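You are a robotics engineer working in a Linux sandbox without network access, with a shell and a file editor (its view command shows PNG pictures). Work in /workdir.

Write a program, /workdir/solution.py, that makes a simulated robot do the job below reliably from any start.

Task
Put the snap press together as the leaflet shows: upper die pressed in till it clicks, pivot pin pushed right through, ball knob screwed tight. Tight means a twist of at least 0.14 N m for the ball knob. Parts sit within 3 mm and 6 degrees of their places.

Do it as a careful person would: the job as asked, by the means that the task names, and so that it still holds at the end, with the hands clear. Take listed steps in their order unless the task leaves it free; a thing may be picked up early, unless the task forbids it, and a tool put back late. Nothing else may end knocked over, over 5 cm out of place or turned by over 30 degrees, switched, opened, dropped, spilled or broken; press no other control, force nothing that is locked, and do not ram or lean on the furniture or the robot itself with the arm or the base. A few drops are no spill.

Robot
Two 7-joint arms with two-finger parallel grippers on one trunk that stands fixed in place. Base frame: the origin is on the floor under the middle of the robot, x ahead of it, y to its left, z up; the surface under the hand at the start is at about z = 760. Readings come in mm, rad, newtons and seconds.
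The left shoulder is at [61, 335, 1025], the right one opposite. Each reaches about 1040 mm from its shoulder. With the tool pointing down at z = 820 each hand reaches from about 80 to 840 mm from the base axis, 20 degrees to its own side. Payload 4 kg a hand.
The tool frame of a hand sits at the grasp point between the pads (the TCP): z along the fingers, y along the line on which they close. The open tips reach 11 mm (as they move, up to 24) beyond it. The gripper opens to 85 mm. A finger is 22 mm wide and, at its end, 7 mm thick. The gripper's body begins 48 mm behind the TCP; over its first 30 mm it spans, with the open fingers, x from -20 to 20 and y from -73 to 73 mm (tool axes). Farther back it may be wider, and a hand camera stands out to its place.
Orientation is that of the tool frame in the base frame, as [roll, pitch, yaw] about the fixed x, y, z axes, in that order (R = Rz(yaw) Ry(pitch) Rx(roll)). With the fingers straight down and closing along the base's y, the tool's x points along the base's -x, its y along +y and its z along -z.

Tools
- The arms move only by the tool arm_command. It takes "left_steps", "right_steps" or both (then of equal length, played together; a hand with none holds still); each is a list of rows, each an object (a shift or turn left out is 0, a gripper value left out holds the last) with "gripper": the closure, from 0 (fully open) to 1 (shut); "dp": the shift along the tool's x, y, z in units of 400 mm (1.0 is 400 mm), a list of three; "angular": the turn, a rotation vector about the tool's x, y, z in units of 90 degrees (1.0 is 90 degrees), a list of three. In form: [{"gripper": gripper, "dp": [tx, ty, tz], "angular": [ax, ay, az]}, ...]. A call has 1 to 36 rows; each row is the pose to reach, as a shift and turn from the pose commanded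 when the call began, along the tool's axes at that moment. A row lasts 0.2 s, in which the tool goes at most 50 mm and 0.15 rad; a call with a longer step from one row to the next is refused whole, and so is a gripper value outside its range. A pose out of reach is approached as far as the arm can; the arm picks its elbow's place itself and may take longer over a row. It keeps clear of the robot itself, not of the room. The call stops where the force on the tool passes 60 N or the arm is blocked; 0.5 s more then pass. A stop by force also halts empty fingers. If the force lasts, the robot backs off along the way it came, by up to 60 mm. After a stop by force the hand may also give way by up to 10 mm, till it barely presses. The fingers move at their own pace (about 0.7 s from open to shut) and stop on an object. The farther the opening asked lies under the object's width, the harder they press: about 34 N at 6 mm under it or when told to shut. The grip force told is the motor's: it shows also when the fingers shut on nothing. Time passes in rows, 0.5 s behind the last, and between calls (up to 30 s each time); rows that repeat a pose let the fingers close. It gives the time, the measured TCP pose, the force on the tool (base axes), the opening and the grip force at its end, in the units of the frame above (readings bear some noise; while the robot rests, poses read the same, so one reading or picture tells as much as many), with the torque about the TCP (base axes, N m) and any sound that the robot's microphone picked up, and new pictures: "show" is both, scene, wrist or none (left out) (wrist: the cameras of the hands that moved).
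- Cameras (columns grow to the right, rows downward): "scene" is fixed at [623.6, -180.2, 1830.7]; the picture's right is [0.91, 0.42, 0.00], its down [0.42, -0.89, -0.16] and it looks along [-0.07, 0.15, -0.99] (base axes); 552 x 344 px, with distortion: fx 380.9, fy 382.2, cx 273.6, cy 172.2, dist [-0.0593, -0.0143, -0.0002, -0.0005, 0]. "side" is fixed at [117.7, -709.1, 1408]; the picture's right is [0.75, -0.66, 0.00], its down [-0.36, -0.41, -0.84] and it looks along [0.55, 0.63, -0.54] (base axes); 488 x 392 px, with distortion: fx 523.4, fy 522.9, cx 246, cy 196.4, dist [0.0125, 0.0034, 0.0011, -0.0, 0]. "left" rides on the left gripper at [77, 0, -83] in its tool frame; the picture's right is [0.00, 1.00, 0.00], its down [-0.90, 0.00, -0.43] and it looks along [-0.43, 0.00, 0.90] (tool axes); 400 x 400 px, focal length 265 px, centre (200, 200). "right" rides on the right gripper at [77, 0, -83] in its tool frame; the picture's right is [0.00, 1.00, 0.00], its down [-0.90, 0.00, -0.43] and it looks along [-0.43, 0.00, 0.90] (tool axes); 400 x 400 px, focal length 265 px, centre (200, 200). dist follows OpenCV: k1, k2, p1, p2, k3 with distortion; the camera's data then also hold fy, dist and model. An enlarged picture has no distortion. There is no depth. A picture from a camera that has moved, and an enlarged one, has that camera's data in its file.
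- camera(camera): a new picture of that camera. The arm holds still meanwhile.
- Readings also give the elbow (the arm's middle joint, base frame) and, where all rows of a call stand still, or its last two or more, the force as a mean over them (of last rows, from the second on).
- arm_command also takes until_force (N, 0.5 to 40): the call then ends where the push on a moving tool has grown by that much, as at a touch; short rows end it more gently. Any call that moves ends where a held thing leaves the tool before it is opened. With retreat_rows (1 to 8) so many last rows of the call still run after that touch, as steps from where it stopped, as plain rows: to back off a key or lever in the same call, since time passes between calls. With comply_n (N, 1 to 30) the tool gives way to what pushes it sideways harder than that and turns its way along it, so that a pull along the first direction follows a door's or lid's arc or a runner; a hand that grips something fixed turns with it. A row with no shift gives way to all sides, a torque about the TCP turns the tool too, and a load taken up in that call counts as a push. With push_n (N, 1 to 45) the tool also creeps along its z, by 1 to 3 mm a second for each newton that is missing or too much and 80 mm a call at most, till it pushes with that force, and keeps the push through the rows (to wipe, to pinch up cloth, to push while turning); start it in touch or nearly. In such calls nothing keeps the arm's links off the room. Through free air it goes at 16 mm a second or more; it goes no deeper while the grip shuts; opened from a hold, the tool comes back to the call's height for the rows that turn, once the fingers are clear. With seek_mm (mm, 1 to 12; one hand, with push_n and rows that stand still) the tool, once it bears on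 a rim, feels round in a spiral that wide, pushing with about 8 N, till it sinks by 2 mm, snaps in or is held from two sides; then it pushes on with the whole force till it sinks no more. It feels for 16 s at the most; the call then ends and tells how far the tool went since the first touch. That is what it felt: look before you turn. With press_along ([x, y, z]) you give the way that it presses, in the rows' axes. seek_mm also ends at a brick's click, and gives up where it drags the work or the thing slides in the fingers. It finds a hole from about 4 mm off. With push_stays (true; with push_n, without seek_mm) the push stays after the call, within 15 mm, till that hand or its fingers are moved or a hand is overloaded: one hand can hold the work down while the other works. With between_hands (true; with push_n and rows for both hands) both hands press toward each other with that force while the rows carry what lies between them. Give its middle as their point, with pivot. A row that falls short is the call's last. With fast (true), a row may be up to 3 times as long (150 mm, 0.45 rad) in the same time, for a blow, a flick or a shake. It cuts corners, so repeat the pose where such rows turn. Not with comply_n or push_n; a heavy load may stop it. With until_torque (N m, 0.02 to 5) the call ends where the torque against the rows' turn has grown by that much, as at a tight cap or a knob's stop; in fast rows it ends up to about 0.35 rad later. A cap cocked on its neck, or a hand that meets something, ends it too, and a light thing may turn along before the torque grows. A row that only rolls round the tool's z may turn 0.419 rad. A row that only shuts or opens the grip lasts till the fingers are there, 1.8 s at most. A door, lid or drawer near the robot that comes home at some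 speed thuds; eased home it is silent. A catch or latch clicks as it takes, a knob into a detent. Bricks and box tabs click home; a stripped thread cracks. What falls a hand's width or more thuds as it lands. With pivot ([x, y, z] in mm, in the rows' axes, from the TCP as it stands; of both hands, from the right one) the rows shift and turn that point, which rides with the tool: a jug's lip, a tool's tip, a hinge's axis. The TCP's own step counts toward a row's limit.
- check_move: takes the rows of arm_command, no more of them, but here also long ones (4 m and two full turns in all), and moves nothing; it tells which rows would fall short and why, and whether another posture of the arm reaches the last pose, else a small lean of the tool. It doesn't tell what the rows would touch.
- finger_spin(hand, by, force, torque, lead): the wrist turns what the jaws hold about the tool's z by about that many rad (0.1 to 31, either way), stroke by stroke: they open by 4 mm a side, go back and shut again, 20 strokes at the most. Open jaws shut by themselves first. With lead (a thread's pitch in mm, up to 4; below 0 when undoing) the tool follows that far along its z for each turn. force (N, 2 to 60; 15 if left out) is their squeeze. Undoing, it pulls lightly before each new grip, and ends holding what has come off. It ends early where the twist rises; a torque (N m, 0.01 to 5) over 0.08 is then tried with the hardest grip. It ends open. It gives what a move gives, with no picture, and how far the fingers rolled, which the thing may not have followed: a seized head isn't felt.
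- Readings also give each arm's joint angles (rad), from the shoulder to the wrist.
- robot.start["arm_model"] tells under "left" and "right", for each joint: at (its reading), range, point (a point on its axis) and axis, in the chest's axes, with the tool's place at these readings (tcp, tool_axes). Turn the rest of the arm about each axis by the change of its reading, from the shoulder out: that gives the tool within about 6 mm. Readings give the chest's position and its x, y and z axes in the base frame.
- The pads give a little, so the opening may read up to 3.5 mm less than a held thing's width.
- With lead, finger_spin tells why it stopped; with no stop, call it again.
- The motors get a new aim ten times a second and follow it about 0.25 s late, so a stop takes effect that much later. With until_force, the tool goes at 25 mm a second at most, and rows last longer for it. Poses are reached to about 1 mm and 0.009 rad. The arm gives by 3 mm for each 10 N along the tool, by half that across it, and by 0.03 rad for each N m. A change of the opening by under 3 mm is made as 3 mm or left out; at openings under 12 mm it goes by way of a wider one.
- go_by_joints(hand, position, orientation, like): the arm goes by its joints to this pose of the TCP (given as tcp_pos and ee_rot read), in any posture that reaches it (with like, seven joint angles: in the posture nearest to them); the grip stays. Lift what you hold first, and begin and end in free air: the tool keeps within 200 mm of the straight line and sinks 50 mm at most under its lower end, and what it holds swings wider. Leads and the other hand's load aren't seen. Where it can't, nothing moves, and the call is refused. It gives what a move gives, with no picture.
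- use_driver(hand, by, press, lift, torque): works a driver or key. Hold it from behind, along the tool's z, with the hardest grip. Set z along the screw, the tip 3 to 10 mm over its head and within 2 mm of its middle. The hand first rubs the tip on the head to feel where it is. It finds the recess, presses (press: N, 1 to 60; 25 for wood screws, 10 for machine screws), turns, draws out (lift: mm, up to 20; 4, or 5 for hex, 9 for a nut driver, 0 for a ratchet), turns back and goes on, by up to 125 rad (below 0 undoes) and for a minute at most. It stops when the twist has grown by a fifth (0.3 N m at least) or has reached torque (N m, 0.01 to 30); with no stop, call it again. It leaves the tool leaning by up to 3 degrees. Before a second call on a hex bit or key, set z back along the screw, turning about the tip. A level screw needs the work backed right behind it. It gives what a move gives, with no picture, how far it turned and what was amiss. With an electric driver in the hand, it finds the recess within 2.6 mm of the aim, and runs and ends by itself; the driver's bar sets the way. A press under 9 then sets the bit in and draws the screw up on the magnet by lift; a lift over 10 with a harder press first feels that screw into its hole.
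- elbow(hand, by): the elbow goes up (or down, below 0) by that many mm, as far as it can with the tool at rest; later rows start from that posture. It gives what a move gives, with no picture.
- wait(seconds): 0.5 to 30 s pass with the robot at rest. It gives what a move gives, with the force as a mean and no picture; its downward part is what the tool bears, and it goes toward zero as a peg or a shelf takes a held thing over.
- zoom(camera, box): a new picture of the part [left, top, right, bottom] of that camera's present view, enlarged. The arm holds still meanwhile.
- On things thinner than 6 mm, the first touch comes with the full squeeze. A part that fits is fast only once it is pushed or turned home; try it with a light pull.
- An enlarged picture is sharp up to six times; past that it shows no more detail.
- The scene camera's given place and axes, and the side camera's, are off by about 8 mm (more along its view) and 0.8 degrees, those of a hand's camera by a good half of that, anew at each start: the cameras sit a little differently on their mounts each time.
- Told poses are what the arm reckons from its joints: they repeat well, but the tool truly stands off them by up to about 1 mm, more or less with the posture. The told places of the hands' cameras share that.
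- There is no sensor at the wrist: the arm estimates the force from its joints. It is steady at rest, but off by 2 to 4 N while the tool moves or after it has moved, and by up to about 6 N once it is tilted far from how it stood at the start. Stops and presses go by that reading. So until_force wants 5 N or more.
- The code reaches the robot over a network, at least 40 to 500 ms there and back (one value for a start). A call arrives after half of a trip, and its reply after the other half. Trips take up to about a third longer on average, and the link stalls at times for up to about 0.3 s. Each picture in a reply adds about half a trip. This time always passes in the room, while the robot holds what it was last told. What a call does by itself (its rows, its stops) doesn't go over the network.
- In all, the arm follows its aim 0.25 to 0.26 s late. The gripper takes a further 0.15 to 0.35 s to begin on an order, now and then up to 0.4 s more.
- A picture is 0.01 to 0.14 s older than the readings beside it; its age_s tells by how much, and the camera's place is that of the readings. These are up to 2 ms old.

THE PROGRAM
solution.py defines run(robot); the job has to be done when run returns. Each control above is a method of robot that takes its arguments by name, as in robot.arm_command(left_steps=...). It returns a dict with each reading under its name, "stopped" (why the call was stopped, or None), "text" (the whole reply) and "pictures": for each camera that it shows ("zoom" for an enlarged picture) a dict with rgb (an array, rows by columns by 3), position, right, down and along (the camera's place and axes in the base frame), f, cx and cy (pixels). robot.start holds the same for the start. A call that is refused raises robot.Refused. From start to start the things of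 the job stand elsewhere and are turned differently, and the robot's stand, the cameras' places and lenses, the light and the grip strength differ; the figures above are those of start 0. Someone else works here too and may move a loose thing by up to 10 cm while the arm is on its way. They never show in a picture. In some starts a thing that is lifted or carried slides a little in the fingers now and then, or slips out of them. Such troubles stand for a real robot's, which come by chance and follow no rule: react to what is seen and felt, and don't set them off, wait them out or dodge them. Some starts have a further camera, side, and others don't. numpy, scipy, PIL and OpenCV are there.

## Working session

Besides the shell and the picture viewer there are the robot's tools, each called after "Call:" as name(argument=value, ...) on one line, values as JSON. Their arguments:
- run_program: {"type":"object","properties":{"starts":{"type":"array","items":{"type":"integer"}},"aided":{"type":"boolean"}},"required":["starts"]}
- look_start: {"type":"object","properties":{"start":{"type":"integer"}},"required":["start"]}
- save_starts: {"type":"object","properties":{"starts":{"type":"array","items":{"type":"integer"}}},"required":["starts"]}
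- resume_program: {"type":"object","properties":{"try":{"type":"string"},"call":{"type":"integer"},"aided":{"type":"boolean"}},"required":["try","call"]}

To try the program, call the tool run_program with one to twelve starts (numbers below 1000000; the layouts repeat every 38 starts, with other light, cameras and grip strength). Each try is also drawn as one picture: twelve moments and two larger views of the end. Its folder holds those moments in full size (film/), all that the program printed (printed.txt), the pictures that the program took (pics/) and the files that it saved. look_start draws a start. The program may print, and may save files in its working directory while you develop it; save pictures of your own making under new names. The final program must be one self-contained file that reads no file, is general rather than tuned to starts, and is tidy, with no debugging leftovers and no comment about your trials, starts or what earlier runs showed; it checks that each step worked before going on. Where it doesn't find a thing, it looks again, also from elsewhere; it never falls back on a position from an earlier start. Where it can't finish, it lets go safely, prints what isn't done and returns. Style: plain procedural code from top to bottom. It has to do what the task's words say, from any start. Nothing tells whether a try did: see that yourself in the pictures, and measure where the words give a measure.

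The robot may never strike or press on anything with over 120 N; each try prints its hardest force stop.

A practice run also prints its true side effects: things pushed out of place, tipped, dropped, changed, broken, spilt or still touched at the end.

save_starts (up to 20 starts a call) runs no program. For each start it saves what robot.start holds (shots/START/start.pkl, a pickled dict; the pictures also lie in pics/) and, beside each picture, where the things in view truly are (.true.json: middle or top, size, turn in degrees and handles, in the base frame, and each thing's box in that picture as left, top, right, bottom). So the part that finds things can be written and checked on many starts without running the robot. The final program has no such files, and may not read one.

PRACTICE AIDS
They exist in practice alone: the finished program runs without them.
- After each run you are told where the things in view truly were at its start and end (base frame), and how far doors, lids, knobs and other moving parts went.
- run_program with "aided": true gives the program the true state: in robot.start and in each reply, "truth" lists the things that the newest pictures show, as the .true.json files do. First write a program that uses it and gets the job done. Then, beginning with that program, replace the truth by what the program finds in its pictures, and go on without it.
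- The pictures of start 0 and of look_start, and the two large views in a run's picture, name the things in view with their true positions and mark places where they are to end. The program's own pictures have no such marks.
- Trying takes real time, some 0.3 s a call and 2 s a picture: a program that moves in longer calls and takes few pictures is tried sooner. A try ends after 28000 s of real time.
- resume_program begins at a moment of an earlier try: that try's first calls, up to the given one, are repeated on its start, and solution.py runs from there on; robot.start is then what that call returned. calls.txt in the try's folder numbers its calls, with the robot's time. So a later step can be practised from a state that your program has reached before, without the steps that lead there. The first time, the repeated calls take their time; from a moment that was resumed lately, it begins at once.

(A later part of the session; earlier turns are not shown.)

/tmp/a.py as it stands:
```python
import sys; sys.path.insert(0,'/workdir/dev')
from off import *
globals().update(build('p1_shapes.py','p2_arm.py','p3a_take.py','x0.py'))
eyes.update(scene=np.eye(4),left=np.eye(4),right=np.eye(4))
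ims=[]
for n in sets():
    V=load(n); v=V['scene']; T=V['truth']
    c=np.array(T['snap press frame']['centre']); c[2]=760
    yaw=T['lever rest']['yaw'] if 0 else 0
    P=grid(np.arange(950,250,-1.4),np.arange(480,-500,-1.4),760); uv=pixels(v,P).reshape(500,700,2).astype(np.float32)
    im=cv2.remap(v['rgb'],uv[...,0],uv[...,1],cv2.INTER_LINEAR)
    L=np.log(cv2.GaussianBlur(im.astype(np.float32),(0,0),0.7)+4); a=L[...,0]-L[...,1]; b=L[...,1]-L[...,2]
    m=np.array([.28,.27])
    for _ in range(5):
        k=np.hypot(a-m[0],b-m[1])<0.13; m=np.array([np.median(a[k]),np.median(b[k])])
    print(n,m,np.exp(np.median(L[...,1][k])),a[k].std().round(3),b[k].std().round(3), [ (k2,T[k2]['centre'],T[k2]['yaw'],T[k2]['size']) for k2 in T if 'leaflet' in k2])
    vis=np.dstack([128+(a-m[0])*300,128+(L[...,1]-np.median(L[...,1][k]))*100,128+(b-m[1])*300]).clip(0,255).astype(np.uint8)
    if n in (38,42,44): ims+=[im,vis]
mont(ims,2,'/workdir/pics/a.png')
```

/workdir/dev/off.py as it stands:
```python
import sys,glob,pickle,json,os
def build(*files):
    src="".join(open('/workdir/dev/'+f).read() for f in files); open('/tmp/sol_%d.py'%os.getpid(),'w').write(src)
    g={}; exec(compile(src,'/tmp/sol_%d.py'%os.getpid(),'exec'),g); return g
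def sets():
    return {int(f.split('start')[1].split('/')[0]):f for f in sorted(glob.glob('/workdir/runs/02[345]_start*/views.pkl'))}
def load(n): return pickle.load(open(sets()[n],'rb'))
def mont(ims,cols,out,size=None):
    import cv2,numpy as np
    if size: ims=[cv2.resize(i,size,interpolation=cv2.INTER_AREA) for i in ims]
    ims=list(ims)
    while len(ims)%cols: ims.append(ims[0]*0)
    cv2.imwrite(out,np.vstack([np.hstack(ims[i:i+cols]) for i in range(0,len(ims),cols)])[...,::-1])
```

View /workdir/pics/a.png

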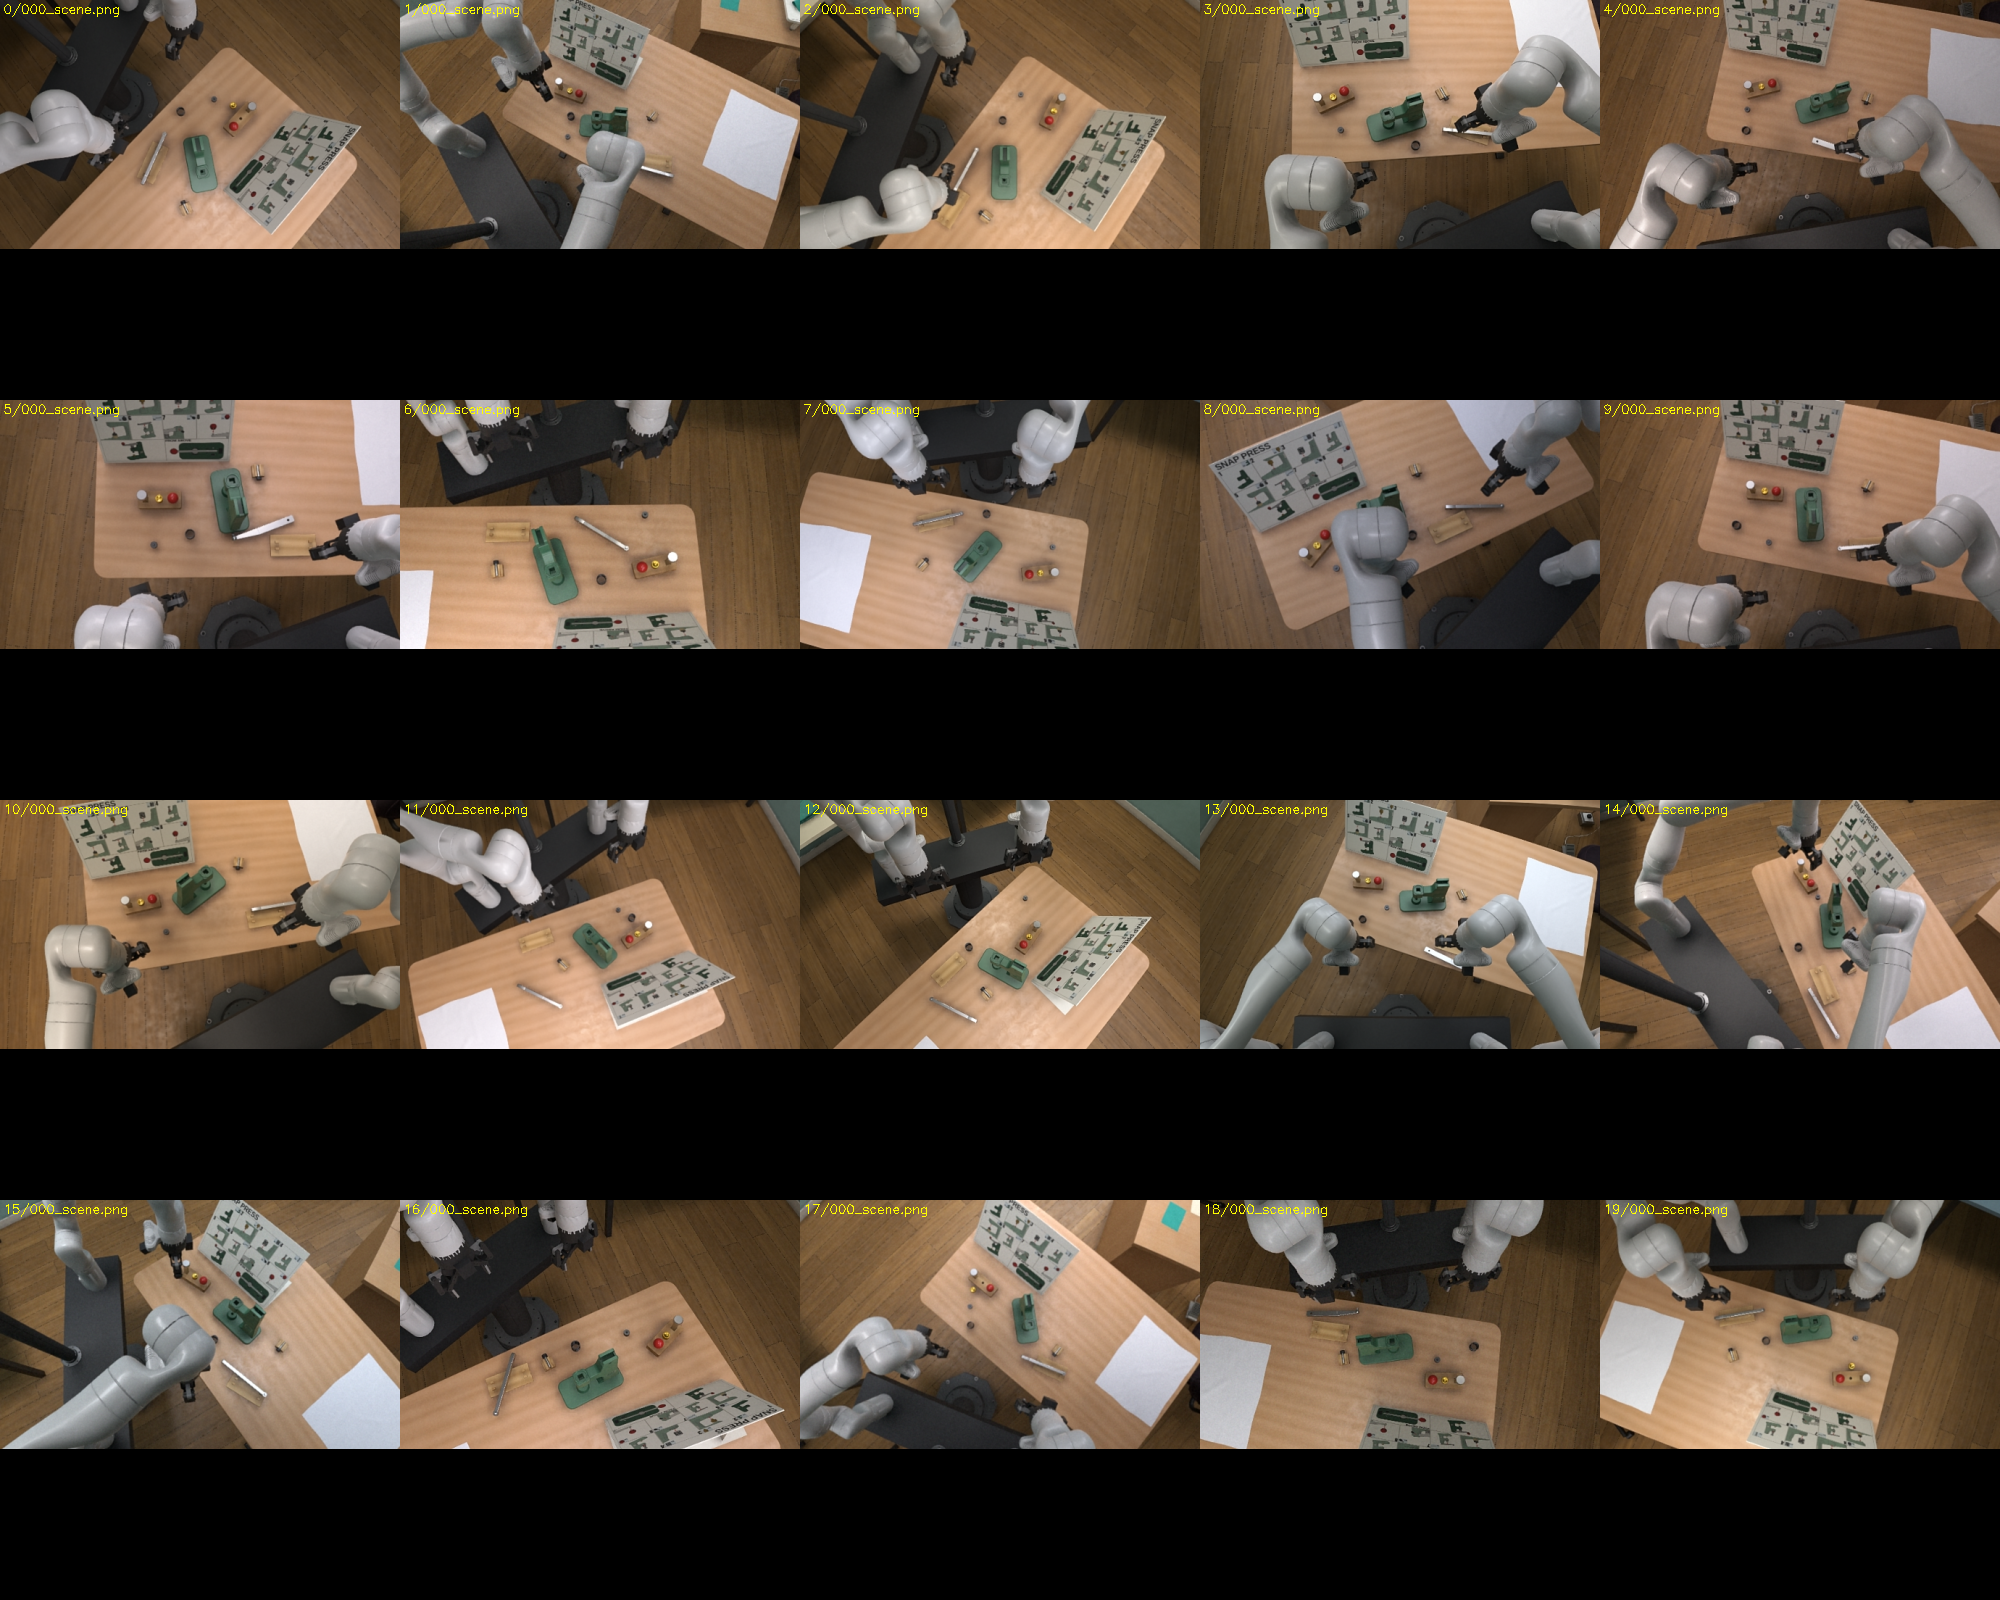

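```bash
cd /workdir && sed -i 's/np.arange(950,250,-1.4),np.arange(480,-500,-1.4)/950-1.4*np.arange(500),480-1.4*np.arange(700)/' /tmp/a.py && python3 /tmp/a.py
```

```text
39 [0.22 0.25] 141.85608 0.021 0.041 [('snap press leaflet', [750.0, 396.0, 893.0], -63.0, [420.0, 193.0, 265.0])]
38 [0.19 0.19] 146.92265 0.017 0.048 [('snap press leaflet', [910.0, -50.0, 893.0], -108.0, [420.0, 193.0, 265.0])]
40 [0.16 0.18] 135.59271 0.02 0.042 [('snap press leaflet', [910.0, 150.0, 893.0], -108.0, [420.0, 193.0, 265.0])]
41 [0.2  0.18] 155.79976 0.018 0.037 [('snap press leaflet', [955.0, 51.0, 893.0], -108.0, [420.0, 193.0, 265.0])]
42 [0.24 0.27] 138.86407 0.019 0.052 [('snap press leaflet', [965.0, -2.0, 893.0], -111.0, [420.0, 193.0, 265.0])]
43 [0.19 0.19] 134.4444 0.019 0.043 [('snap press leaflet', [910.0, 50.0, 893.0], -108.0, [420.0, 193.0, 265.0])]
44 [0.26 0.23] 164.4858 0.023 0.041 [('snap press leaflet', [850.0, -15.0, 893.0], -107.0, [420.0, 193.0, 265.0])]
45 [0.24 0.21] 122.7216 0.022 0.036 [('snap press leaflet', [910.0, 0.0, 893.0], -108.0, [420.0, 193.0, 265.0])]
46 [0.22 0.19] 152.61652 0.027 0.046 [('snap press leaflet', [898.0, 108.0, 893.0], -107.0, [420.0, 193.0, 265.0])]
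47 [0.21 0.23] 138.6772 0.018 0.044 [('snap press leaflet', [960.0, 100.0, 893.0], -108.0, [420.0, 193.0, 265.0])]
48 [0.22 0.22] 133.98618 0.023 0.042 [('snap press leaflet', [910.0, 100.0, 893.0], -108.0, [420.0, 193.0, 265.0])]
```

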